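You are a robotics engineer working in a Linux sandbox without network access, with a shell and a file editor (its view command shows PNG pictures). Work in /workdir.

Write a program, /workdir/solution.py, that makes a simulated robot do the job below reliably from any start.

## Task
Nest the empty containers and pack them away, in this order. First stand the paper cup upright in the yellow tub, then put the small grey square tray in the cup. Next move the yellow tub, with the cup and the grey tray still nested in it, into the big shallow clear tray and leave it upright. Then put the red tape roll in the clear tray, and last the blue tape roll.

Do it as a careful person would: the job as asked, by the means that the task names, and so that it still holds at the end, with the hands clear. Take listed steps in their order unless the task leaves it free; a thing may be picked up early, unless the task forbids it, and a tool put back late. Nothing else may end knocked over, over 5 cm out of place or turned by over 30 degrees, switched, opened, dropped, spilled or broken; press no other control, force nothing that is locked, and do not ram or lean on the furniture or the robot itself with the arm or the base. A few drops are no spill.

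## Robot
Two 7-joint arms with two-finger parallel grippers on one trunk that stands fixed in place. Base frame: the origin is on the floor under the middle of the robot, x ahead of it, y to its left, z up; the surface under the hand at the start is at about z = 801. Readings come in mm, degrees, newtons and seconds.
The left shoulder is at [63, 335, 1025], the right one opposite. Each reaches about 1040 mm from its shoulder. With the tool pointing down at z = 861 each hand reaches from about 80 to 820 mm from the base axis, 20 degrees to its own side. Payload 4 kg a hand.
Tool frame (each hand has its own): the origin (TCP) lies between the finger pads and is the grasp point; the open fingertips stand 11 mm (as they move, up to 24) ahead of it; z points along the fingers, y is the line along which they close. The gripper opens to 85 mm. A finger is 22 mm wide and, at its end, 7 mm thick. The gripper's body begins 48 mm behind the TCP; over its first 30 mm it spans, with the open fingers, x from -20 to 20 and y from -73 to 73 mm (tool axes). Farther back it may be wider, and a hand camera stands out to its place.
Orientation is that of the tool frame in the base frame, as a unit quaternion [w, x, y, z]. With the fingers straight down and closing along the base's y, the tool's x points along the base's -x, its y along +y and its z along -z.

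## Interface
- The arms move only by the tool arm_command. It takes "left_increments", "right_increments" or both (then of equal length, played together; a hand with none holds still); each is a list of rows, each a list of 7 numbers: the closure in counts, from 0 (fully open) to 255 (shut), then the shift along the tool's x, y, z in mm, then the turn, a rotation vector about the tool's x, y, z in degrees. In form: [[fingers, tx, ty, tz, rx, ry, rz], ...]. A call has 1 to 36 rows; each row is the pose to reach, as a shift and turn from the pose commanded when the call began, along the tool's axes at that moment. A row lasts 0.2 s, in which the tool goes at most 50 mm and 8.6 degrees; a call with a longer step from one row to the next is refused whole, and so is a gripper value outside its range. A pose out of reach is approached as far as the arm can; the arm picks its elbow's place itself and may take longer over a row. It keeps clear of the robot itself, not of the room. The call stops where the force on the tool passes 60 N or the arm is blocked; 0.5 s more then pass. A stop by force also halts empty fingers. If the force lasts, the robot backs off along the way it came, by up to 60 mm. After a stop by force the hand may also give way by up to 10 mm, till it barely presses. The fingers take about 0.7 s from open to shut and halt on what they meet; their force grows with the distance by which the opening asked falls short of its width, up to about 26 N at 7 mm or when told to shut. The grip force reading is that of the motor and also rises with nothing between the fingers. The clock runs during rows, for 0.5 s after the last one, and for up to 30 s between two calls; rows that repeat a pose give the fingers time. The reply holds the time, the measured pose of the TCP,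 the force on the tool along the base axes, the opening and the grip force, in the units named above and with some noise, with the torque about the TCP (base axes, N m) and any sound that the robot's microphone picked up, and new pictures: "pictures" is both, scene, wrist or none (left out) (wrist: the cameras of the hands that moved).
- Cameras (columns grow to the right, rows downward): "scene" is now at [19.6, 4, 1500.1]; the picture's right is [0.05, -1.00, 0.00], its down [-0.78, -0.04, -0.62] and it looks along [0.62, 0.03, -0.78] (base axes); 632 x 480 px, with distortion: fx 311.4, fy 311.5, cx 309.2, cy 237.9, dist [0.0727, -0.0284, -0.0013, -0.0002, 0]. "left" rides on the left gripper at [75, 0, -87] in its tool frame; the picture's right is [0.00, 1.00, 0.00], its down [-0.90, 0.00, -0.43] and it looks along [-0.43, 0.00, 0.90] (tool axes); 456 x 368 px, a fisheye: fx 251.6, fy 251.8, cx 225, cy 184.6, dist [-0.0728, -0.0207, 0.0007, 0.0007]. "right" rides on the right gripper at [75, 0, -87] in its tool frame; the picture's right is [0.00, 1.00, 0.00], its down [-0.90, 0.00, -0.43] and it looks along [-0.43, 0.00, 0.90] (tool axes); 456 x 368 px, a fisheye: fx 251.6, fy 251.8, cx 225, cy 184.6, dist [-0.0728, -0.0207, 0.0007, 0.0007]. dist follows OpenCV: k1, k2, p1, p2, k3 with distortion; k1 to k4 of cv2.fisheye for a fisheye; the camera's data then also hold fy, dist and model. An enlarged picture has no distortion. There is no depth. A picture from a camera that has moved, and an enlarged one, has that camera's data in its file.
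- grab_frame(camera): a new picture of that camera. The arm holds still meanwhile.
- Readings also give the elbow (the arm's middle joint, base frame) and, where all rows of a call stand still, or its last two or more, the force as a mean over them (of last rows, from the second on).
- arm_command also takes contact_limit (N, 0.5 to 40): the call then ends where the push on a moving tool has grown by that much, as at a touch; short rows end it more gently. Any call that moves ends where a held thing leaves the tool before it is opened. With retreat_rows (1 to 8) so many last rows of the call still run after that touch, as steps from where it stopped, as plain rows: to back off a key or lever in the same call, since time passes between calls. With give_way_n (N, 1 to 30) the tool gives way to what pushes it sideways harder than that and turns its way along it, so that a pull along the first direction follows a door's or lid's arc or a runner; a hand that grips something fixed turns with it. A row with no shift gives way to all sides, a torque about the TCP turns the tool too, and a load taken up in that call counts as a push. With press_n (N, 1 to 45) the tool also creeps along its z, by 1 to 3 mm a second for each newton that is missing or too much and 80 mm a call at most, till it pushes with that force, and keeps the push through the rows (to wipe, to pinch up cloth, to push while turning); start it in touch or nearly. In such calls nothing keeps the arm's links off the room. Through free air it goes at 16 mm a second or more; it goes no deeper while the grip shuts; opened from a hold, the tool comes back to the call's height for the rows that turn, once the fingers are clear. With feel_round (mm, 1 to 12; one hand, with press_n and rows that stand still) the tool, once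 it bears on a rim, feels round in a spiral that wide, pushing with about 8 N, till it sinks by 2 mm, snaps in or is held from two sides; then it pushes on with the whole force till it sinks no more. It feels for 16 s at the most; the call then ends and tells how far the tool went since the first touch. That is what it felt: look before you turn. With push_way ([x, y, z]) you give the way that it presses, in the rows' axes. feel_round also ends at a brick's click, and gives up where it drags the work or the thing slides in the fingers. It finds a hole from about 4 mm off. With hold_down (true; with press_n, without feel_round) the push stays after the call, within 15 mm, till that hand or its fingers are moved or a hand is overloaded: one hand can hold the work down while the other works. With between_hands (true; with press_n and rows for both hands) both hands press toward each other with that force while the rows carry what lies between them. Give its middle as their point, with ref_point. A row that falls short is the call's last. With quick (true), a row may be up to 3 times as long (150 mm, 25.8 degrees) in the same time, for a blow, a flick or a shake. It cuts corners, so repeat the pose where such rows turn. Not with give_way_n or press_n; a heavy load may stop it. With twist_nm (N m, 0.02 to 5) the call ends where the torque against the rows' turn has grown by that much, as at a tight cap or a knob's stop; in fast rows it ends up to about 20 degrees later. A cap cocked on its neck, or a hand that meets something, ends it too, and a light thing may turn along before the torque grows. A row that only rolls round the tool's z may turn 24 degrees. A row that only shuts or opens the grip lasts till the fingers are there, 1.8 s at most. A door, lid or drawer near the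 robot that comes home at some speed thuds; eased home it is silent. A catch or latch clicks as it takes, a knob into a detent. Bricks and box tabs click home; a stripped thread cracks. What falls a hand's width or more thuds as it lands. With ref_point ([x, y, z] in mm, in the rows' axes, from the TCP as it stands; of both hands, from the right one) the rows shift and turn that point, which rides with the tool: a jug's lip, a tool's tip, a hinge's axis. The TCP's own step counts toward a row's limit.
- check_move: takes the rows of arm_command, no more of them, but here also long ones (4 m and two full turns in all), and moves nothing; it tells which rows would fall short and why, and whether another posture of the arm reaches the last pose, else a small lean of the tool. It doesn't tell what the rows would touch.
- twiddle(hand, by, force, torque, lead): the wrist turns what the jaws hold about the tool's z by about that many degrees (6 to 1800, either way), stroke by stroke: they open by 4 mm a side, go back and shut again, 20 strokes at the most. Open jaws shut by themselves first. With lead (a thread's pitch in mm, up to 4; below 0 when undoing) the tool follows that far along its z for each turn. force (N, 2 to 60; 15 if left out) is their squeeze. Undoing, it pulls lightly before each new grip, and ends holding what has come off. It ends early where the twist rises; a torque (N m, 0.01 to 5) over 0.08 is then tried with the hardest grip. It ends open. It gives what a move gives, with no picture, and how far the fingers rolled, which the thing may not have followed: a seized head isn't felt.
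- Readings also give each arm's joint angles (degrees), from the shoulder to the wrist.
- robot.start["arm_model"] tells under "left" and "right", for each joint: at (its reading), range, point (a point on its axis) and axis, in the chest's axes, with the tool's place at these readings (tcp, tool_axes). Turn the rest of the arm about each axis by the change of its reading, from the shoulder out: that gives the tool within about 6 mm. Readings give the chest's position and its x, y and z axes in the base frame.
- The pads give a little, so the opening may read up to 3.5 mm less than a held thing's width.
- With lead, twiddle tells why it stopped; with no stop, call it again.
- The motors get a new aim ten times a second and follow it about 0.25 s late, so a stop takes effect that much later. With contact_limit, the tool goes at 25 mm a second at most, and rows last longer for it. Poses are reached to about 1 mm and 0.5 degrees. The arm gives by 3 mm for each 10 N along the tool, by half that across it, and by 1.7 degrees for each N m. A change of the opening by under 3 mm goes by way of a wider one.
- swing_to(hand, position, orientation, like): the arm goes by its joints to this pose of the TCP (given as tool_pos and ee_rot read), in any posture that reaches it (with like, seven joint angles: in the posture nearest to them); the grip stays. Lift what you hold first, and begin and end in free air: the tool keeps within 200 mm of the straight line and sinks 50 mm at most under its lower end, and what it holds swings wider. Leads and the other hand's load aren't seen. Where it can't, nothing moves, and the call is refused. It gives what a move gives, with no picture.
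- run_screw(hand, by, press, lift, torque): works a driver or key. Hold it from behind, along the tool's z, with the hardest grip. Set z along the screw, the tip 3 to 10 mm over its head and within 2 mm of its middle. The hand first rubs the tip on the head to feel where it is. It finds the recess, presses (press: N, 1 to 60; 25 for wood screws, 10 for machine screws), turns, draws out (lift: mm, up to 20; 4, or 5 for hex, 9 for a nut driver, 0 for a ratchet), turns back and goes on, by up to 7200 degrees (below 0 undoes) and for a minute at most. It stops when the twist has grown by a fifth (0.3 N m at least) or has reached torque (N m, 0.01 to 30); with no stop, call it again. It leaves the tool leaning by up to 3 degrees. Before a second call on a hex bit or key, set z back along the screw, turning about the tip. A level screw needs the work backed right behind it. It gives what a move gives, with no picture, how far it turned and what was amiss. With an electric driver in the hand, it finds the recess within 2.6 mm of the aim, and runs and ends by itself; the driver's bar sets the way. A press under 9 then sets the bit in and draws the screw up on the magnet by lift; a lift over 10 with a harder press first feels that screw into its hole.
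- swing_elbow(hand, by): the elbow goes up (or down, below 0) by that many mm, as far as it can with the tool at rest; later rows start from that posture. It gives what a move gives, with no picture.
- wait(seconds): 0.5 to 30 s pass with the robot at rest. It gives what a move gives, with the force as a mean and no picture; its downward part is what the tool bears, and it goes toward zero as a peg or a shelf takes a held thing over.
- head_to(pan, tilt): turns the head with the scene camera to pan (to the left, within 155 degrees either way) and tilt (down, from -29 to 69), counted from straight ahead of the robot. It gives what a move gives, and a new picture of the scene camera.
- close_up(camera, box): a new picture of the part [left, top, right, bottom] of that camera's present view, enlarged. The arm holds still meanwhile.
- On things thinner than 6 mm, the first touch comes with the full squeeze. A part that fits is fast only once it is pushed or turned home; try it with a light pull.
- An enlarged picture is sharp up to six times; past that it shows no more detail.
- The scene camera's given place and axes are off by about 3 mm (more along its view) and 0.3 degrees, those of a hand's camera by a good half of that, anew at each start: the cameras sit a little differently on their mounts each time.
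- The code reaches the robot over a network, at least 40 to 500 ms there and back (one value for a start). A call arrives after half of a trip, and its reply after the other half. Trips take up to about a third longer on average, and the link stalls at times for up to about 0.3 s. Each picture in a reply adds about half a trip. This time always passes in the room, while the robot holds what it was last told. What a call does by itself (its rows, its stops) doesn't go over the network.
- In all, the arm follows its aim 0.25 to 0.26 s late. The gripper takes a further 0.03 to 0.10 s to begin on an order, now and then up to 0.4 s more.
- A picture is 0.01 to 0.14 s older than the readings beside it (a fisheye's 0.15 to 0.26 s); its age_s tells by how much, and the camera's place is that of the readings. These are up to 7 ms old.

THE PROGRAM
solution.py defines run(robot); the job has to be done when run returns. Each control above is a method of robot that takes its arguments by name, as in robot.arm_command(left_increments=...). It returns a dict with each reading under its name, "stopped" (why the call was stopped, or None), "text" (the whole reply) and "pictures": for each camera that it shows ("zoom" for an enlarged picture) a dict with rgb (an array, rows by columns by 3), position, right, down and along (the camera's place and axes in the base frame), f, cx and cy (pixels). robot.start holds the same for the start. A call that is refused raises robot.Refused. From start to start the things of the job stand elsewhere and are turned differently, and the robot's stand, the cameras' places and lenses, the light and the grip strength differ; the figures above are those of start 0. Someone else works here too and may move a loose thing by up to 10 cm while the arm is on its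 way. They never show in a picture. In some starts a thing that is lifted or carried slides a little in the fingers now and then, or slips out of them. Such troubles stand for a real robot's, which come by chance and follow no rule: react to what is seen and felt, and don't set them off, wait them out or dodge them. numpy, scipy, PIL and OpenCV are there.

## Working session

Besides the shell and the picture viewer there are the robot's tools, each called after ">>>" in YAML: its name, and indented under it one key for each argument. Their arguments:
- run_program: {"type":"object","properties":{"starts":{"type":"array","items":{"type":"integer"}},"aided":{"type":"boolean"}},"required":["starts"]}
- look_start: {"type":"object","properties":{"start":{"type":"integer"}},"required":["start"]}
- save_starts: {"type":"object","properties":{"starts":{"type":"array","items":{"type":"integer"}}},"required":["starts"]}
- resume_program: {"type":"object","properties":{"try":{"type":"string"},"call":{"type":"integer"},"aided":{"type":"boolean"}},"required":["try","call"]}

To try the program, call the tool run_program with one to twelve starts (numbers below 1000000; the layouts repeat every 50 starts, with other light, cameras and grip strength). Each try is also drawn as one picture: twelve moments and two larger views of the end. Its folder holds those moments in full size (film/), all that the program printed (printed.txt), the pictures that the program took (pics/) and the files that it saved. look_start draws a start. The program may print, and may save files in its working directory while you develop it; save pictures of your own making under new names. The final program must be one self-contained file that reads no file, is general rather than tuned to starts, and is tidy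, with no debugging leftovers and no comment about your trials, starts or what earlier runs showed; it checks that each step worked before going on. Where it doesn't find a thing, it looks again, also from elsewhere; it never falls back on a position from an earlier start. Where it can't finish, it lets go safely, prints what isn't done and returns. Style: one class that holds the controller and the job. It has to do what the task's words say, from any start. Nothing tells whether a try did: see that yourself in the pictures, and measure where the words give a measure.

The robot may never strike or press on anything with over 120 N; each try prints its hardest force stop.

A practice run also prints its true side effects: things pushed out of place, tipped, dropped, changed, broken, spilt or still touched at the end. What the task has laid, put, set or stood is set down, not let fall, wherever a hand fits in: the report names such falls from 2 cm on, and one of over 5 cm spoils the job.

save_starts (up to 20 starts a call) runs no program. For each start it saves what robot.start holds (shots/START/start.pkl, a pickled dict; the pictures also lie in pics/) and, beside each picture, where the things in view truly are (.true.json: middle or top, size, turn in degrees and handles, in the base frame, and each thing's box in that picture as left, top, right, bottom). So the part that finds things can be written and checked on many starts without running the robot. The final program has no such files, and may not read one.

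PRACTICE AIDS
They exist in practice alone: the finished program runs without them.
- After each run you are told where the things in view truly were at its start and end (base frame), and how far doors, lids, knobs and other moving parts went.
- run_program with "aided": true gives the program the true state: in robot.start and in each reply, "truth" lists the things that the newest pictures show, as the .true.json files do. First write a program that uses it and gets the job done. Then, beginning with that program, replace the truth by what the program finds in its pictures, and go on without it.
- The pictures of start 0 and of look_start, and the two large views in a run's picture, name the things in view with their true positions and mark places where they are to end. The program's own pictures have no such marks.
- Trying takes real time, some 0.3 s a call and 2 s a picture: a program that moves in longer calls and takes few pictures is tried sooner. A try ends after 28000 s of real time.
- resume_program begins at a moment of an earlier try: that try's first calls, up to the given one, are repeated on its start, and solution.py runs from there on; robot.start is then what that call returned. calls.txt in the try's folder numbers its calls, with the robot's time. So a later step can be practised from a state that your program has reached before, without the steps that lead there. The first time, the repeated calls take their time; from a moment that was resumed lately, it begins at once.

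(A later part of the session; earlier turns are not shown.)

View /workdir/runs/026_start32/film.png

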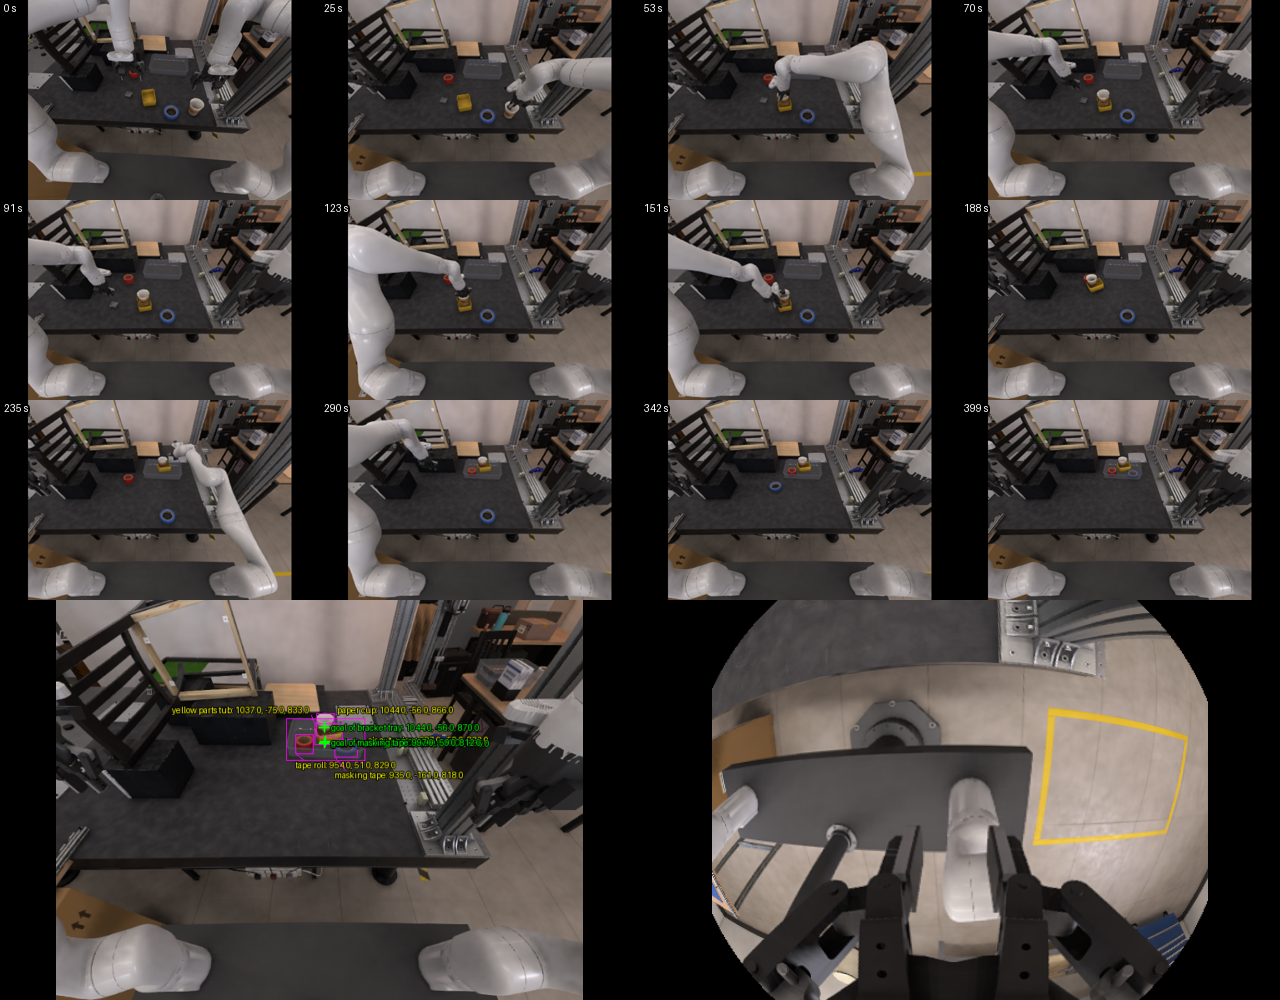

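```bash
cd /workdir; sed -n 420,800p solution.py
```

```text
        for reach in np.geomspace(span, 2 * slack, 5):
            found = [self.edges(part, pose @ place, picture, reach) for part, place in parts.items()]
            points, outward, offset, weight, seen = map(np.concatenate, zip(*found))
            effect = np.c_[outward @ pivot[:3, :3], np.cross(points - pivot[:3, 3], outward) @ pivot[:3, :3]] * leeway
            change = np.zeros(6)
            for tolerance in np.geomspace(reach, reach / 2.5, 5):
                trust = weight * np.exp(-((offset - effect @ change) / tolerance) ** 2) / (4 * slack ** 2)
                change = np.linalg.solve(effect.T * trust @ effect + np.eye(6), effect.T * trust @ offset - moved)
            moved += change
            motion = self.frame(*(moved * leeway)[:3])
            motion[:3, :3] = Rotation.from_rotvec((moved * leeway)[3:]).as_matrix()
            pose = pivot @ motion @ start
        agree = weight * np.exp(-((offset - effect @ change) / slack) ** 4)
        return Sighting(agree.sum() / max(seen.sum(), len(seen) / 3), pose, seen.mean())

    # ------------------------------------------------------------------ finding the things

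    def calibrate(self):
        """Find where each hand's camera sits, from the open finger pads in its first picture."""
        for hand in SHOULDERS:
            picture = self.robot.start["pictures"][hand]
            score, pads, _ = self.fit("pads", self.tool(hand), picture, (5, 5, 5, 0, 0, 0), span=6)
            self.mounts[hand] = self.apply(inv(pads if score > SURE else self.tool(hand)), picture["position"])

    def hand_picture(self):
        """A picture from the working hand, once it is at rest."""
        self.note(self.robot.wait(seconds=0.5))
        picture = self.robot.grab_frame(camera=self.hand)["pictures"][self.hand]
        return dict(picture, position=self.apply(self.tool(self.hand), self.mounts[self.hand])[0])

    def head_picture(self, pan=0):
        picture = self.robot.head_to(pan=pan, tilt=50)["pictures"]["scene"]
        return dict(picture, position=picture["position"] - self.head_error)

    def head_close_up(self, box):
        picture = self.robot.close_up(camera="scene", box=box)["pictures"]["zoom"]
        return dict(picture, position=picture["position"] - self.head_error)

    def find_bench(self, picture):
        """Find the dark bench's front edge, by its lower lip, and the bright strip along its right side."""
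        eye = picture["position"]
        view = self.top_view(picture, (110, -300), (520, 500), 2.0)[0].mean(2)
        lip = 110 + 2 * gaussian_filter1d(np.log(np.median(view, axis=1) + 8), 3, order=1).argmin()
        front = eye[0] + (lip - eye[0]) * (1 + 60 / (eye[2] - TABLE))
        view = self.top_view(picture, (front + 200, -700), (front + 1000, -100), 2.0)[0].mean(2)
        darkest = np.log(np.percentile(view, 12, axis=0) + 8)  # only the strip is bright all along
        bright = np.clip(darkest - np.median(darkest[-100:]), 0, 0.35)
        self.corner = np.array([front, -700 + 2 * gaussian_filter1d(bright, 15, order=1).argmin()])

    def rests(self, name, fallen):
        """Poses in which a thing stands, or in which it leans, lies or is caught on a rim after a fall."""
        if fallen:
            sides = (0, 90) if name == "tub" else 0
            yaw, tilt, side, height = self.combinations(np.arange(0, 360, 24), (10, 35, 60, 85), sides, (0, 40))
            return self.grounded(name, self.frame(yaw=yaw, pitch=tilt) @ self.frame(yaw=side), TABLE + height)
        turn, step = {"tray": (180, 4), "tub": (180, 10), "grey": (90, 10)}.get(name, (1, 1))
        return self.frame(z=TABLE, yaw=np.arange(0, turn, step))

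    def grounded(self, name, poses, level):
        """Poses shifted up or down till the thing's lowest point lies at a level."""
        return self.frame(z=level - self.apply(poses, self.rings(SHAPES[name]))[..., 2].min(-1)) @ poses

    def refine(self, name, pose, picture):
        """Fit a thing that rests on the bench, on the floors of the containers round it, or on a rim."""
        for span in (14, 6) if self.stands(pose) else (20, 14, 10, 6):
            level = TABLE + sum(SHAPES[other].floor for other in ("tray", "tub")
                                if SHAPES[other].b > SHAPES[name].b and self.over(other, pose))
            yaw = np.degrees(np.arctan2(pose[1, 0], pose[0, 0]))
            if self.stands(pose):
                pose, leeway = self.frame(*pose[:2, 3], level, yaw), (8, 8, 0, 0, 0, 15)
            elif name == "cup" and pose[2, 2] > 0.99:
                pose, leeway = self.frame(*pose[:3, 3], yaw), (8, 8, 15, 0, 0, 0)
            else:
                pose = max(pose, self.grounded(name, pose, level), key=lambda option: option[2, 3])
                leeway = (20, 20, 15, 12, 12, 15)
            score, pose, visible = self.fit(name, pose, picture, leeway, span=span)
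        return Sighting(score * (1 - self.doubt(name, pose, visible, picture["position"])), pose, visible)

    def doubt(self, name, pose, visible, eye):
        """How unlikely a pose is: off the bench, much hidden and away from where the thing was, or fallen."""
        on_bench = (np.abs(pose[:2, 3] - self.corner - FREE_TOP / 2) < FREE_TOP / 2).all()
        if not on_bench or (self.grounded(name, pose, TABLE) - pose)[2, 3] > 12:
            return 1.0
        shift = self.difference(self.poses[name], pose)[0] if name in self.poses else 40
        doubt = 0.4 * np.clip(shift / 20 - 1, 0, 1) * (1 - visible) + 0.1 * min(shift / 300, 1)
        if self.stands(pose):
            return doubt
        if name == "cup":  # any pale ring, such as a roll's core, fits the mouth of a fallen cup
            doubt += 0.15 * (abs(self.unit(eye - pose[:3, 3]) @ pose[:3, 2]) > 0.94)
            doubt += 0.25 * (self.over("red", pose) or self.over("blue", pose))
        return doubt + 0.1

    def sightings(self, name, picture, middle, reach, thorough=True):
        """Where a thing may be, the likeliest first: as it was, or else within reach of a point."""
        as_it_was = self.refine(name, self.poses[name], picture) if name in self.poses else None
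        found = [as_it_was] if as_it_was else []
        for fallen in (False, True) if thorough and name in self.handled else (False,):
            if all(sighting.score < SURE for sighting in found):
                guesses = self.search(name, picture, middle - reach, middle + reach, self.rests(name, fallen))
                found += [self.refine(name, pose, picture) for pose in guesses[:16 if fallen else 6]]
        return sorted(found, key=lambda sighting: -sighting.score - 0.05 * (sighting is as_it_was))

    def magnified(self, name, pose, picture):
        """Fit a thing in an enlarged part of the head's picture."""
        pixels = self.project(picture, self.apply(pose, self.rings(SHAPES[name])))
        size = np.array(picture["rgb"].shape[1::-1])
        half = size * np.clip(0.65 * (np.ptp(pixels, axis=0) / size).max(), 0.09, 0.5)
        middle = np.clip((pixels.min(0) + pixels.max(0)) / 2, half, size - half)
        return self.refine(name, pose, self.head_close_up(np.r_[middle - half, middle + half].astype(int).tolist()))

    def locate(self, name, picture):
        """Find a thing on the bench with the head's camera; tells whether it was found."""
        checked = []
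        for score, pose, _ in self.sightings(name, picture, self.corner + FREE_TOP / 2, FREE_TOP / 2):
            if score > 0.3 and len(checked) < 4 and all(self.difference(pose, seen.pose)[0] > 10 for seen in checked):
                checked.append(self.magnified(name, pose, picture))
                if checked[-1].score > SURE:
                    break
        return bool(checked) and self.accept(name, self.best(checked))

    @staticmethod
    def best(sightings):
        return max(sightings, key=lambda sighting: sighting.score)

    def accept(self, name, sighting, least=LIKELY):
        """Take over a sighting if it is good enough. The grey tray goes along with the cup that it is in."""
        if sighting.score < least:
            return False
        if name == "cup" and self.nested_in("cup"):
            self.poses["grey"] = sighting.pose @ inv(self.poses["cup"]) @ self.poses["grey"]
        self.poses[name], self.scores[name] = sighting.pose, sighting.score
        return True

    def survey(self):
        """Find the things with the hands parked; seek from elsewhere those that the next step is unsure of."""
        missing = list(SHAPES)
        for pan in (0, 20, -20):
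            if missing:
                picture = self.head_picture(pan)
                if self.corner is None:
                    self.find_bench(picture)
                missing = [name for name in missing
                           if name not in self.nested_in("cup") and not self.locate(name, picture)]
        hints = dict(self.poses)
        for name in missing:
            self.poses.pop(name, None)
        for name, container in STEPS.items():
            for needed in dict.fromkeys(("tray", container, name)):
                if needed not in self.poses or (name in self.open_steps() and self.doubtful(needed)):
                    self.seek(needed, hints.get(needed))
            if name in self.open_steps():
                break

    def doubtful(self, name):
        return self.scores[name] < GOOD or not self.stands(self.poses[name])

    def seek(self, name, hint):
        """Look for a thing with the hands' cameras: over a pose that it may have, then all over the bench."""
        found = [Sighting(self.scores[name] - 0.2, self.poses[name], 1.0)] if name in self.poses else []
        if name == "grey" and name in self.handled:
            self.go_to_lookout(*self.poses["cup"][:2, 3] - (30, 0))
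            found.append(self.peer_into_cup())
        for spot in LOOKOUTS if hint is None else [hint[:2, 3], *LOOKOUTS]:
            if all(sighting.score < GOOD for sighting in found):
                self.go_to_lookout(*spot)
                found += self.sightings(name, self.hand_picture(), spot, 240)
        if not self.accept(name, self.best(found)):
            self.poses.pop(name, None)
            raise RuntimeError(f"the {LABELS[name]} is not found")

    def go_to_lookout(self, x, y):
        """Bring the nearer hand high over a spot on the bench, or as near to that as it gets with ease."""
        hand = "left" if y > 0 else "right"
        x, y = np.clip((x, y), (450, self.corner[1] + 150), (880, 350))
        ahead, aside = np.subtract((x, y), SHOULDERS[hand][:2])
        lean = np.interp(np.hypot(ahead, aside), (600, 880), (25, 50))
        self.travel(hand, self.frame(x, y, TABLE + 230, np.degrees(np.arctan2(aside, ahead)), -lean, 180), 85)

    def look(self, wanted=None):
        """Correct the poses of the things near the hand by its camera; tells whether the wanted one is seen."""
        picture, seen = self.hand_picture(), {None}
        if self.load:
            self.check_load(picture)
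        for name in [name for name in self.poses if name not in self.load and name not in self.nested_in("cup")]:
            middle = self.poses[name][:2, 3]
            if name == wanted or norm(middle - self.tool(self.hand)[:2, 3]) < 150 + SHAPES[name].b:
                if name == "tray":  # too large to be searched for from so near
                    sighting = self.refine(name, self.poses[name], picture)
                else:
                    sighting = self.sightings(name, picture, middle, 120, thorough=name == wanted)[0]
                if self.accept(name, sighting, LIKELY if name == wanted else GOOD):
                    seen.add(name)
        return wanted in seen

    def check_load(self, picture):
        """Measure how the held thing sits in the fingers, since it may slide down or turn in them."""
        name, tips = next(iter(self.load)), self.tool(self.hand) @ self.frame(z=14)
        if name == "grey":
            return  # too small to tell, and the cup's wall guides it
        pivot = self.frame(*tips[:3, 3], np.degrees(np.arctan2(-tips[0, 1], tips[1, 1])))
        riders = self.load.keys() & {"cup"} - {name}
        leeway = (3, 1, 18, 2, 2, 2) if name == "cup" else (2, 1, 18, 4, 8, 2)
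        score, pose, _ = self.fit(name, self.poses[name], picture, leeway, pivot, 14, riders)
        if score > LIKELY:
            self.load = self.as_load(name, inv(pose) @ self.tool(self.hand))
            self.note(self.readings)

    def peer_into_cup(self):
        """A sighting of the grey tray in the cup, by the hand above it: an empty cup has no edges at right angles."""
        picture, wedged = self.hand_picture(), self.poses["cup"] @ self.frame(z=WEDGED)
        points = (wedged @ self.frame(*np.mgrid[-36:37, -36:37], SHAPES["grey"].height))[..., :3, 3]
        rgb, seen = self.colours(picture, points)
        seen[seen] = ~self.hidden("grey", picture["position"], points[seen])
        fine, coarse = (cv2.GaussianBlur(np.log(rgb.mean(2) + 10), (0, 0), blur) for blur in (1.0, 2.5))
        slope_x, slope_y = np.gradient(fine - coarse)
        slopes = (slope_x + 1j * slope_y)[cv2.erode(seen.astype(np.uint8), np.ones((7, 7))) > 0]
        squareness = abs((np.abs(slopes) * np.exp(4j * np.angle(slopes))).sum()) / max(len(slopes), 1500)
        return Sighting(np.interp(squareness, (0.003, 0.0055), (0, 1)), wedged, seen.mean())

    # ------------------------------------------------------------------ planning

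    @contextmanager
    def supposing(self, **changes):
        """Plan as if some things had other poses, or were out of the way (None)."""
        present = self.poses
        self.poses = {name: pose for name, pose in {**present, **changes}.items() if pose is not None}
        try:
            yield
        finally:
            self.poses = present

    def things(self, without):
        return [(SHAPES[name], pose) for name, pose in self.poses.items() if name not in without]

    def furniture(self, hand):
        """Shapes and poses of the bench's fixtures and of the hand that waits while this one works."""
        solids = [(Shape((x1 - x0) / 2, (y1 - y0) / 2, 0, height, 0, 0, height),
                   self.frame(*self.corner + ((x0 + x1) / 2, (y0 + y1) / 2), TABLE))
                  for x0, x1, y0, y1, height in FIXTURES]
        return solids + [(Shape(100, 100, 100, 400, 0, 0, 400), self.frame(*place))
                         for other, (place, _) in PARKS.items() if other != hand]

    def gaps(self, centres, radii, solids):
        """The least distance of each set of balls from each solid; the solids are the first axis."""
        gaps = [(self.distance(shape, pose, centres) - radii).min(-1) for shape, pose in solids]
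        return np.reshape(gaps, (len(solids), *centres.shape[:-2]))

    @staticmethod
    def crowding(gaps, least=0.0):
        """A cost that grows as gaps narrow, and forbids those below the least."""
        spare = np.maximum(gaps - least, -5)
        return (25 * np.exp(-spare / 12) + 80 * np.exp(-spare / 3) + FORBIDDEN * (spare < 0)).sum(0)

    def strain(self, hand, tools, slack=0.0):
        """A cost for tool poses that grows toward the limits and singular postures of the arm."""
        _, wrist, left, bend, skew = self.posture(hand, tools)
        out, skew = wrist - SHOULDERS[hand], np.abs(skew)
        span, radius = norm(out, axis=-1), norm(out[..., :2], axis=-1)
        swing = np.abs(np.degrees(np.arctan2(out[..., 1], out[..., 0])))
        twist = np.degrees(np.arccos(-(tools[..., :3, 1] * left).sum(-1)))
        cost = 0.3 * skew + np.interp(bend, (-10, 10), (0.2, 0)) * skew ** 2 + 0.05 * twist
        for value, easy, limit in [(span, 660, 728), (span, 350, 265), (radius, 240, 140), (swing, 35, 75),
                                   (bend, 98, 114), (bend, 20, -40), (skew, 10, 30), (twist, 45, 88)]:
            share = np.clip((value - easy) / (limit - easy), 0, 2)
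            cost = cost + 25 * share ** 2 + 30 * share ** 12 + FORBIDDEN * (share > 1 + slack)
        return cost

    def pose_costs(self, hand, tools, opening, things):
        """The cost of bringing the open hand straight down to each tool pose."""
        slack = 0.04 if self.load else 0.0  # what was planned from afar has to allow for a correction
        cost = np.maximum(self.strain(hand, tools, slack), self.strain(hand, self.frame(z=90) @ tools, slack))
        possible = cost < FORBIDDEN
        centres, radii = self.body(hand, tools[possible], opening, {})
        cost[possible] += (self.crowding(self.gaps(centres, radii, things))
                           + self.crowding(self.gaps(centres, radii, self.furniture(hand)) / 2)
                           + self.crowding((centres[None, ..., 2] - radii).min(-1) - TABLE))
        return cost

    def pinch(self, name):
        return CLASP if name in self.clasped else PINCHES[name]

    def grips(self, name):
        """Tool poses, in a thing's own axes, that pinch its wall or clasp it."""
        shape, pinch = SHAPES[name], self.pinch(name)
        if name in self.clasped:
            return self.frame(z=shape.height / 2, pitch=pinch.leans, roll=180) @ self.frame(z=pinch.bite - FINGERTIPS)
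        leans = pinch.leans if self.upright(self.poses[name]) else np.arange(-60, 61, 12)
        side, lean, yaw = self.combinations((-1, 1), leans, (0, 90, 180, 270) if name == "tub" else 0)
        along, across = np.where(yaw % 180, shape.b, shape.a), np.where(yaw % 180, shape.a, shape.b)
        slant = np.radians(lean)
        bite = np.minimum(pinch.bite, 32 * np.cos(slant))  # the knuckles stay above the rim
        ahead = bite * np.tan(slant) / 2
        if name == "tub":
            ahead = 2 * ahead - np.copysign(along - 11 * np.cos(slant) - 10, lean)  # near a corner, away from the cup
        wall = self.frame(0, side * (across - pinch.holding / 2), shape.height,
                          roll=-side * np.degrees(shape.taper / shape.height))
        tips = self.frame(ahead, 0, 11 * np.abs(np.sin(slant)) - bite, pitch=-lean, roll=180)
        return self.frame(yaw=yaw) @ wall @ tips @ self.frame(z=-FINGERTIPS)

    def twins(self, name):
        """The turns of a thing that leave it looking the same."""
        turns = self.frame(yaw=np.arange(0, 360, {"tub": 360, "grey": 90}.get(name, 10)))
        if SHAPES[name].floor or self.upright(self.poses[name]):
            return turns
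        return np.concatenate([turns, self.frame(z=SHAPES[name].height, roll=180) @ turns])

    def cup_seat(self, end):
        """The cup's pose at that end of the tub which lies in a direction; a finger fits in at the other."""
        return self.poses["tub"] @ self.frame(np.copysign(18, self.poses["tub"][:3, 0] @ end), 0, SHAPES["tub"].floor)

    def carrying_cost(self, end):
        """What it would cost to take the tub to the clear tray with the cup at one end of it."""
        seat = self.cup_seat(end)
        with self.supposing(cup=seat, grey=seat @ self.frame(z=WEDGED)), suppress(RuntimeError):
            move, container = self.plan("tub", "tray")
            return move.cost + (0 if container else 2 * RELAY)
        return FORBIDDEN

    def goals(self, name, container):
        """Poses in which a thing can stand in a container (on the bench, for None), and their costs."""
        if container == "tub":
            goals = self.cup_seat(self.cup_end) @ self.frame(yaw=np.arange(0, 360, 10))
            return goals, np.zeros(len(goals))
        if container == "cup":
            # Tilted a little, the pinched grey tray goes down till it wedges with the fingers still clear.
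            depths, rolls = ((12, 6), 0) if name in self.clasped else ((40, 25), (-15, 15))
            depth, yaw, roll = self.combinations(depths, np.arange(0, 360, 10), rolls)
            middles = self.frame(z=SHAPES["cup"].height - depth, yaw=yaw, roll=roll)
            return self.poses["cup"] @ middles @ self.frame(z=-SHAPES["grey"].height / 2), 4.0 * (40 - depth)
        if container == "tray":
            x, y, yaw = self.combinations(np.linspace(-120, 120, 21), np.linspace(-65, 65, 12), np.arange(0, 360, 15))
            goals = self.poses["tray"] @ self.frame(x, y, SHAPES["tray"].floor, yaw)
        else:
            x, y, yaw = self.combinations(np.arange(120, 430, 50), np.arange(-200, 201, 50), np.arange(0, 360, 15))
            goals = self.frame(self.corner[0] + x, y, TABLE, yaw)
            if name in self.clasped and not self.upright(self.poses[name]):  # only turned round, on its side
                goals = np.concatenate(goals @ self.grounded(name, self.frame(pitch=[[90], [-90]]), 0))
        rings = self.rings(SHAPES[name], 16)
        points = self.apply(goals, np.vstack([rings, (rings + np.roll(rings, 1, axis=0)) / 2]))
        cost = self.crowding(self.side_gaps(name, points, container), least=2)
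        cost += 60 * (norm(goals[:, :2, 2], axis=1) + goals[:, 0, 2])  # what lies is to open toward the robot
        return goals[cost < FORBIDDEN], cost[cost < FORBIDDEN]

    def side_gaps(self, name, points, container):
        """How far sets of points keep, seen from above, inside a container and outside all other things."""
        gaps = [np.full(len(points), 100.0)]
        for other in self.poses.keys() - {name, *self.nested_in(name)}:
            shape = SHAPES[other]
            side = self.beyond_side(shape, self.apply(inv(self.poses[other]), points))
            gaps.append((-side - shape.wall - 3 if other == container else side).min(-1))
        return np.array(gaps)

    def beginnings(self, name):
        """The ways to get hold of a thing, as moves without a place; without a pick where a relay is better."""
        if name in self.load:
            return [Move(0.0, self.hand, inv(self.load[name]), self.tool(self.hand), None)]
        parts, opening, grips = [name, *self.nested_in(name)], self.pinch(name).opening, self.grips(name)
        picks = self.poses[name] @ self.twins(name) @ grips[:, None]
        balls = self.hand_balls(opening)
        near = [(SHAPES[part], self.poses[part]) for part in parts if part not in self.clasped]
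        gaps = self.gaps(self.apply(picks[:, 0], balls[:, :3]), balls[:, 3], near)
        grip_costs = self.crowding(gaps) + 12 / np.maximum(grips[:, 2, 2] ** 2, 0.25)
        found = []
        for hand in SHOULDERS:
            costs = self.pose_costs(hand, picks, opening, self.things(parts))
            for grip, grip_cost, pick, cost in zip(grips, grip_costs, picks, costs):
                if grip_cost + cost.min() < FORBIDDEN:
                    found.append(Move(grip_cost + cost.min(), hand, grip, pick[cost.argmin()], None))
                if grip_cost < FORBIDDEN and cost.min() > RELAY:
                    found.append(Move(grip_cost + RELAY, hand, grip, None, None))
        return found

    def moves(self, name, beginnings, goals, goal_costs):
        """For each spot among the goals, the best move of a thing to it; the cheapest first."""
        others = self.things([name, *self.nested_in(name)])
        spots = np.unique(np.rint(goals[:, :2, 3] / 5), axis=0, return_inverse=True)[1].ravel()
        best = {}
        for move in beginnings:
            places = goals @ move.grip
            costs = move.cost + goal_costs
            if name in self.load:
```

```bash
cd /workdir; sed -n 800,1160p solution.py
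```

```text
            if name in self.load:
                shift, turn = self.difference(move.pick, places)
                costs = costs + np.minimum(0.5 * shift + 1.5 * turn, 50)
            order = np.lexsort((costs + self.strain(move.hand, self.frame(z=90) @ places), spots))
            rank = np.arange(len(order)) - np.searchsorted(spots[order], spots[order])
            tried = order[rank < max(4, 300 // (spots.max(initial=0) + 1))]
            costs = costs[tried] + self.pose_costs(move.hand, places[tried], self.pinch(name).release, others)
            for spot, place, cost in zip(spots[tried], places[tried], costs):
                if cost < (best[spot].cost if spot in best else FORBIDDEN):
                    best[spot] = move._replace(cost=cost, place=place)
        return sorted(best.values(), key=lambda move: move.cost)

    def as_load(self, name, grip):
        """Poses in tool axes of a thing held by a grip, and of those nested in it."""
        return {part: inv(self.poses[name] @ grip) @ self.poses[part] for part in [name, *self.nested_in(name)]}

    def leaving_room(self, name, moves):
        """The moves into the clear tray, ordered by how well the later things can follow them."""
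        order = list(STEPS)
        with self.supposing(**dict.fromkeys([name, *self.nested_in(name)])):
            later = [(other, self.moves(other, self.beginnings(other), *self.goals(other, "tray")))
                     for other in order[order.index(name) + 1:] if other in self.poses]
        stages = [(name, moves)] + [stage for stage in later if stage[1]]
        axes = np.ix_(*(range(len(options)) for _, options in stages))
        total = 0.0
        for i, (thing, options) in enumerate(stages):
            total = total + np.array([move.cost for move in options])[axes[i]]
            bodies = [self.body(move.hand, move.place, self.pinch(thing).release, self.as_load(thing, move.grip))
                      for move in options]
            centres, radii = map(np.array, zip(*bodies))
            for j, (earlier, firsts) in enumerate(stages[:i]):
                hindrance = []
                for first in firsts:
                    solids = [(SHAPES[part]._replace(floor=FORBIDDEN), first.place @ pose)
                              for part, pose in self.as_load(earlier, first.grip).items() if part != "grey"]
                    hindrance.append(self.crowding(self.gaps(centres, radii, solids), least=5))
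                total = total + np.array(hindrance)[axes[j], axes[i]]
        return [moves[index] for index in total.reshape(len(moves), -1).min(1).argsort()]

    def first_passable(self, name, moves):
        """The first of the moves that has a clear way or calls for a relay, or None."""
        for move in moves[:40]:
            opening, load = self.pinch(name).holding, self.as_load(name, move.grip)
            if move.pick is None or self.route(move.hand, move.pick, move.place, opening, load).gap > 8:
                return move
        return None

    def plan(self, name, container):
        """The next move of a thing toward its container, and where it ends: in there, or on the bench (None)."""
        if container == "tub" and not self.load:
            self.cup_end = min(np.outer((1, -1), self.poses["tub"][:3, 0]), key=self.carrying_cost)
        beginnings = self.beginnings(name)
        direct = [move for move in beginnings if move.pick is not None]
        move = None
        if container and (name in self.load or self.upright(self.poses[name])):
            moves = self.moves(name, beginnings, *self.goals(name, container))
            if moves and container == "tray":
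                moves = self.leaving_room(name, moves)
            move = self.first_passable(name, moves)
            if move is None:
                raise RuntimeError(f"no clear way into the {LABELS[container]}")
            if move.pick is not None:
                return move, container
        goals, costs = self.goals(name, None)
        if move:
            picks = goals[:, None] @ self.twins(name) @ move.grip
            others = self.things([name, *self.nested_in(name)])
            costs += 2 * self.pose_costs(move.hand, picks, self.pinch(name).opening, others).min(1)
        move = self.first_passable(name, self.moves(name, direct, goals, costs))
        if move is None:
            raise RuntimeError(f"no clear way to move the {LABELS[name]}")
        return move, None

    def route(self, hand, start, end, opening, load):
        """Tool poses from above start to above end that pass over everything, and their narrowest gap.

        The wrist goes round the shoulder. A load is carried no higher than it has to be.
        """
        ends, share = np.array([start, end]), np.linspace(0, 1, 25)
        out = self.posture(hand, ends).wrist - SHOULDERS[hand]
        polar = np.c_[np.degrees(np.arctan2(out[:, 1], out[:, 0])), norm(out[:, :2], axis=1), out[:, 2]]
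        bearing, radius, height = interp1d((0, 1), polar.T)(share)
        turns = Slerp((0, 1), Rotation.from_matrix((self.frame(yaw=-polar[:, 0]) @ ends)[:, :3, :3]))(share)
        wrists = self.frame(radius, 0, height)
        wrists[:, :3, :3] = turns.as_matrix()
        path = self.frame(*SHOULDERS[hand], bearing) @ wrists @ self.frame(z=HAND)

        tools = self.frame(z=np.arange(0, 240, 8)) @ path[:, None]
        centres, radii = self.body(hand, tools, opening, load)
        lidded = [(shape._replace(floor=shape.height), pose) for shape, pose in self.things(load)]
        gap = np.minimum(self.gaps(centres, radii, lidded).min(0, initial=25 if load else 45),
                         (centres[..., 2] - radii).min(-1) - TABLE)
        gap = np.minimum(gap, self.gaps(centres, radii, self.furniture(hand)).min(0) * 4 + 20)
        gap[self.strain(hand, tools, slack=0.07) > FORBIDDEN] -= FORBIDDEN
        heights, rows, lowest = tools[..., 2, 3], np.arange(len(share)), gap.argmax(1)
        apart = norm(path[:, None, :2, 3] - path[:, :2, 3], axis=-1)
        ramps = np.where(lowest > 0, heights[rows, lowest], 0) - 0.7 * apart
        cruise = ramps.max(1, keepdims=True, initial=0 if load else TABLE + 165)
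        clear = gap >= gap.max(1, keepdims=True)
        return Route(tools[rows, np.where(clear, np.abs(heights - cruise), np.inf).argmin(1)], gap.max(1).min())

    # ------------------------------------------------------------------ motion

    def note(self, readings):
        """Take over new readings; what the hand holds goes along with it, unless it has slipped out."""
        self.readings = readings
        for name, pose in self.load.items():
            self.poses[name] = self.tool(self.hand) @ pose
        if self.load:
            name = next(iter(self.load))
            if self.width(self.hand) < 0.3 * self.pinch(name).holding or "left the tool" in str(readings["stopped"]):
                self.load = {}
                if name == "grey":
                    del self.poses[name]  # it may as well lie beside the cup as in it, out of the fingers' reach
                else:
                    self.dropped.add(name)
                raise RuntimeError(f"the {LABELS[name]} slipped out of the fingers")

    def command(self, poses, **options):
        """Send the working hand through poses, one for each row; returns why it stopped early, if it did."""
        steps = inv(self.tool(self.hand)) @ poses
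        rows = np.c_[np.full(len(steps), round(255 - 3 * self.opening)), steps[:, :3, 3],
                     Rotation.from_matrix(steps[:, :3, :3]).as_rotvec(degrees=True)]
        self.note(self.robot.arm_command(**{self.hand + "_increments": rows.round(3).tolist()}, **options))
        return self.readings["stopped"]

    def set_opening(self, opening):
        self.opening = opening
        self.command(np.array([self.tool(self.hand)] * 2))

    def spaced(self, waypoints, stride):
        """Evenly spaced poses from the working hand's pose through the waypoints."""
        path = np.array([self.tool(self.hand), *waypoints])
        turns = Rotation.from_matrix(path[:, :3, :3])
        efforts = np.maximum(norm(np.diff(path[:, :3, 3], axis=0), axis=1) / stride,
                             np.degrees((turns[:-1].inv() * turns[1:]).magnitude()) / 6)
        marks = np.append(0, np.cumsum(efforts + 1e-6))
        ticks = np.linspace(0, marks[-1], int(marks[-1]) + 2)[1:]
        poses = self.frame(*interp1d(marks, path[:, :3, 3].T)(ticks))
        poses[:, :3, :3] = Slerp(marks, turns)(ticks).as_matrix()
        return poses

    def follow(self, waypoints):
        """Move the working hand through free air, keeping the elbow up."""
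        while len(waypoints):
            poses = self.spaced(waypoints, 25 if self.load else 40)
            if self.command(poses[:10]):
                raise RuntimeError(f"the {self.hand} arm was stopped on its way")
            self.raise_elbow()
            waypoints = poses[10:]

    def raise_elbow(self):
        """Swing a strayed elbow back up; with a nearly straight wrist only if it nears the furniture."""
        elbow = np.array(self.readings[self.hand + "_elbow"])
        stray = norm(elbow - self.posture(self.hand, self.tool(self.hand)).elbow)
        room = self.gaps(elbow[None], 50, self.furniture(self.hand)).min()
        if stray > 45 and (room < 50 or self.readings[self.hand + "_joint angles"][5] > 25):
            self.note(self.robot.swing_elbow(hand=self.hand, by=100))

    def feel(self, target, force):
        """Move slowly toward a pose until a touch; returns how far short of it the hand ends."""
        while True:
            poses = self.spaced([target], 3)
            if self.command(poses[:36], contact_limit=force) or len(poses) <= 36:
                return norm((self.tool(self.hand) - target)[:3, 3])

    def shift_over(self, target):
        """Go straight over a pose nearby, at the present height."""
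        self.follow([self.frame(z=(self.tool(self.hand) - target)[2, 3]) @ target])

    def travel(self, hand, target, opening):
        """Bring a hand over a pose, by a way that passes over everything."""
        if self.hand != hand:
            self.park()
        self.hand, self.opening = hand, opening
        self.follow(self.route(hand, self.tool(hand), target, max(opening, 20), self.load).poses)
        if self.difference(target, self.tool(hand))[0] > 10:
            raise RuntimeError(f"the {hand} hand did not get where it was sent")

    def rise(self):
        """Lift the working hand straight up, clear of everything."""
        tool = self.tool(self.hand)
        self.follow(self.route(self.hand, tool, tool, self.opening, self.load).poses[:1])

    def park(self):
        """Take the working hand out of the head's view and bring the arm back to its plain posture."""
        if self.hand:
            place, posture = PARKS[self.hand]
            route = self.route(self.hand, self.tool(self.hand), self.frame(*place, roll=180), self.opening, {})
            self.follow(route.poses)
            if np.abs(np.subtract(self.readings[self.hand + "_joint angles"], posture)).max() > 45:
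                self.swing_to_park(self.hand)
            self.hand = None

    def swing(self, hand, pose, posture):
        """Go to a pose by the joints; tells whether the robot found a way, which may take many goes."""
        orientation = np.roll(Rotation.from_matrix(pose[:3, :3]).as_quat(), 1)
        for _ in range(20):
            with suppress(self.robot.Refused):
                self.note(self.robot.swing_to(hand=hand, position=pose[:3, 3].tolist(),
                                              orientation=orientation.tolist(), like=posture))
                return True
        return False

    def swing_to_park(self, hand):
        """Take the plain posture, if need be by way of a straight wrist, where wound-up joints can unwind."""
        place, posture = PARKS[hand]
        bearing = -20 if hand == "left" else 20
        straight = (self.frame(*SHOULDERS[hand] + UPPER_ARM * UP, bearing, -65, 180)
                    @ self.frame(z=FOREARM + HAND))
        for _ in range(3):
            if self.swing(hand, self.frame(*place, roll=180), posture):
                return
            self.swing(hand, straight, [bearing, 0, 0, 115, 0, 0, 0])
        raise RuntimeError(f"the {hand} arm finds no way to its plain posture")

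    # ------------------------------------------------------------------ the job

    def entry(self, name, grip):
        """The tool pose from which the fingers go onto a thing's wall."""
        return self.poses[name] @ self.frame(z=20) @ grip @ self.frame(z=-16)

    def pick_up(self, name, move):
        """Go to a thing, correct the aim by two looks and pinch its wall."""
        self.poses[name] = move.pick @ inv(move.grip)  # the twin for which the move was planned
        pinch, grip, planned = self.pinch(name), move.grip, dict(self.poses)
        self.travel(move.hand, self.entry(name, grip), pinch.opening)
        for tolerance in (20, 6):
            expected = self.poses[name] @ grip
            if not self.look(name) or self.difference(expected, self.poses[name] @ grip)[0] > tolerance:
                raise RuntimeError(f"the {LABELS[name]} is not where it was")
            if any(self.difference(pose, self.poses[other])[0] > 25 for other, pose in planned.items()):
                raise RuntimeError(f"something near the {LABELS[name]} is not where it was")
            self.handled.add(name)
            self.shift_over(self.entry(name, grip))
            if self.feel(self.entry(name, grip), 4) > 6:
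                raise RuntimeError(f"the hand touched something above the {LABELS[name]}")
        if self.stands(planned[name]):
            miss = (planned[name] - self.poses[name])[:3, 3]
            self.head_error = np.clip(self.head_error + miss * (0.6, 0.6, 0), -6, 6)
        if self.feel(self.poses[name] @ grip, 3) > 5:
            if name == "grey" and self.troubles:  # it may have fallen on its face
                self.clasped.add(name)
            raise RuntimeError(f"the fingers did not get round the wall of the {LABELS[name]}")
        self.set_opening(0)
        if not 0.4 * pinch.holding < self.width(self.hand) < pinch.holding + 9:
            raise RuntimeError(f"the fingers missed the wall of the {LABELS[name]}")
        # Shutting centres the wall between the fingers; an error along or up the wall stays.
        along, _, up = (inv(self.poses[name] @ grip) @ self.tool(self.hand))[:3, 3]
        self.load = self.as_load(name, grip @ self.frame(along, 0, up))
        self.rise()
        self.look()

    def set_down(self, name, container, place):
        """Carry the held thing over its place, correct the aim by looking, and lower it till it stands."""
        beyond = 0 if container and name in self.clasped else 25  # wide fingers would jam in the cup
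        for attempt in range(6):
            self.travel(self.hand, place, 0)
            if not self.look(container) and not self.locate(container, self.head_picture()):
                raise RuntimeError(f"the {LABELS[container]} is not where it was")
            place = self.plan(name, container)[0].place
            if max(self.difference(self.tool(self.hand), place)) < 13:
                self.shift_over(place)
                too_high = self.feel(self.frame(z=-beyond) @ place, 2.5) - beyond
                if (self.readings["stopped"] or not beyond) and too_high < 8 + 3 * attempt:
                    self.let_go()
                    return
        raise RuntimeError(f"the {LABELS[name]} did not come to stand")

    def let_go(self):
        name = next(iter(self.load))
        self.load = {}
        self.set_opening(min(max(self.pinch(name).release, self.width(self.hand) + 4), 85))
        self.dropped.discard(name)
        self.clasped.discard(name)
        self.feel(self.frame(z=30) @ self.tool(self.hand) @ self.frame(z=-8 * (name == "tub")), 5)
        self.rise()

    def free_hand(self):
        """After a step has gone amiss: stand what the hand holds on the bench, or else just open it."""
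        if self.load:
            name = next(iter(self.load))
            try:
                self.set_down(name, None, self.plan(name, None)[0].place)
            except (RuntimeError, self.robot.Refused):
                if self.load:
                    self.feel(self.frame(z=TABLE - 10 - self.poses[name][2, 3]) @ self.tool(self.hand), 3)
                    self.let_go()
        elif self.hand and self.opening == 0:
            self.set_opening(min(self.width(self.hand) + 10, 85))

    def open_steps(self):
        """The things that do not stand in their containers, or that were not set down there."""
        return [name for name, container in STEPS.items()
                if name not in self.nested_in(container) or name in self.dropped
                or not (self.stands(self.poses[name]) or name == "grey")]

    def remedy(self, name):
        """What to move, and into what, for a thing that has no clear way to its place."""
        self.troubles += 1
        if name == "grey" and name not in self.clasped and not self.upright(self.poses[name]):
            self.clasped.add(name)
            return name, None
        self.clasped.discard(name)
        if name in self.dropped and self.troubles > PATIENCE / 3:
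            self.dropped.remove(name)
            raise RuntimeError(f"the {LABELS[name]} has fallen, and no hand gets at it to set it down anew")
        return REMEDIES[name]

    def advance(self, name):
        """Move a thing toward its container, or else first move what stands in the way of that."""
        container = STEPS[name]
        if container != "tray" and not self.stands(self.poses[container]):
            name, container = container, None
        try:
            move, container = self.plan(name, container)
        except RuntimeError:
            name, container = self.remedy(name)
            move, container = self.plan(name, container)
        self.pick_up(name, move)
        self.set_down(name, container, move.place)
        if container == "cup" and not self.accept(name, self.peer_into_cup(), SURE):
            del self.poses[name]
            raise RuntimeError("the grey tray is not seen in the cup")

    def clear_hands(self):
        """Have both hands empty and parked."""
        if self.corner is None:
            for hand in SHOULDERS:
                self.swing_to_park(hand)
        self.free_hand()
        self.park()

    def work(self):
        """Look at the whole bench with the hands clear, do the first open step, and so on till none is left."""
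        self.calibrate()
        for _ in range(2 * PATIENCE):
            try:
                self.clear_hands()
                self.survey()
                if self.troubles >= PATIENCE or not self.open_steps():
                    break
                self.advance(self.open_steps()[0])
            except (RuntimeError, self.robot.Refused) as trouble:
                print(f"Looking again: {trouble}.")
                self.troubles += 1
                if self.troubles > PATIENCE:
                    break
        try:
            self.clear_hands()
        except (RuntimeError, self.robot.Refused) as trouble:
            print(f"Not done: the hands are not parked, since {trouble}.")
        for name in self.open_steps():
            print(f"Not done: the {LABELS[name]} has not been stood in the {LABELS[STEPS[name]]}.")


def run(robot):
    Packer(robot).work()
```

```bash
cd /workdir; ls runs/026_start32/pics/*.png | grep -E "left|right" | tr '\n' ' '; python3 - <<'E'
from PIL import Image
import glob
fs=[f for f in sorted(glob.glob('runs/026_start32/pics/*.png')) if 'left' in f or 'right' in f]
fs=fs[-20:]
W=Image.new('RGB',(456*4,368*5))
from PIL import ImageDraw
for i,f in enumerate(fs):
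    im=Image.open(f).convert('RGB'); ImageDraw.Draw(im).text((5,5),f.split('/')[-1],fill=(255,255,0))
    W.paste(im,(456*(i%4),368*(i//4)))
W.save('tmp/s32.png')
E
```

```text
runs/026_start32/pics/000_left.png runs/026_start32/pics/000_right.png runs/026_start32/pics/015_right.png runs/026_start32/pics/020_right.png runs/026_start32/pics/028_right.png runs/026_start32/pics/033_right.png runs/026_start32/pics/055_left.png runs/026_start32/pics/060_left.png runs/026_start32/pics/074_left.png runs/026_start32/pics/079_left.png runs/026_start32/pics/087_left.png runs/026_start32/pics/092_left.png runs/026_start32/pics/100_left.png runs/026_start32/pics/114_left.png runs/026_start32/pics/119_left.png runs/026_start32/pics/127_left.png runs/026_start32/pics/134_left.png runs/026_start32/pics/152_right.png runs/026_start32/pics/157_right.png runs/026_start32/pics/165_right.png runs/026_start32/pics/169_right.png runs/026_start32/pics/189_left.png runs/026_start32/pics/194_left.png runs/026_start32/pics/201_left.png runs/026_start32/pics/206_left.png runs/026_start32/pics/225_left.png runs/026_start32/pics/230_left.png runs/026_start32/pics/237_left.png runs/026_start32/pics/241_left.png runs/026_start32/pics/259_right.png runs/026_start32/pics/264_right.png runs/026_start32/pics/271_right.png runs/026_start32/pics/275_right.png 
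```

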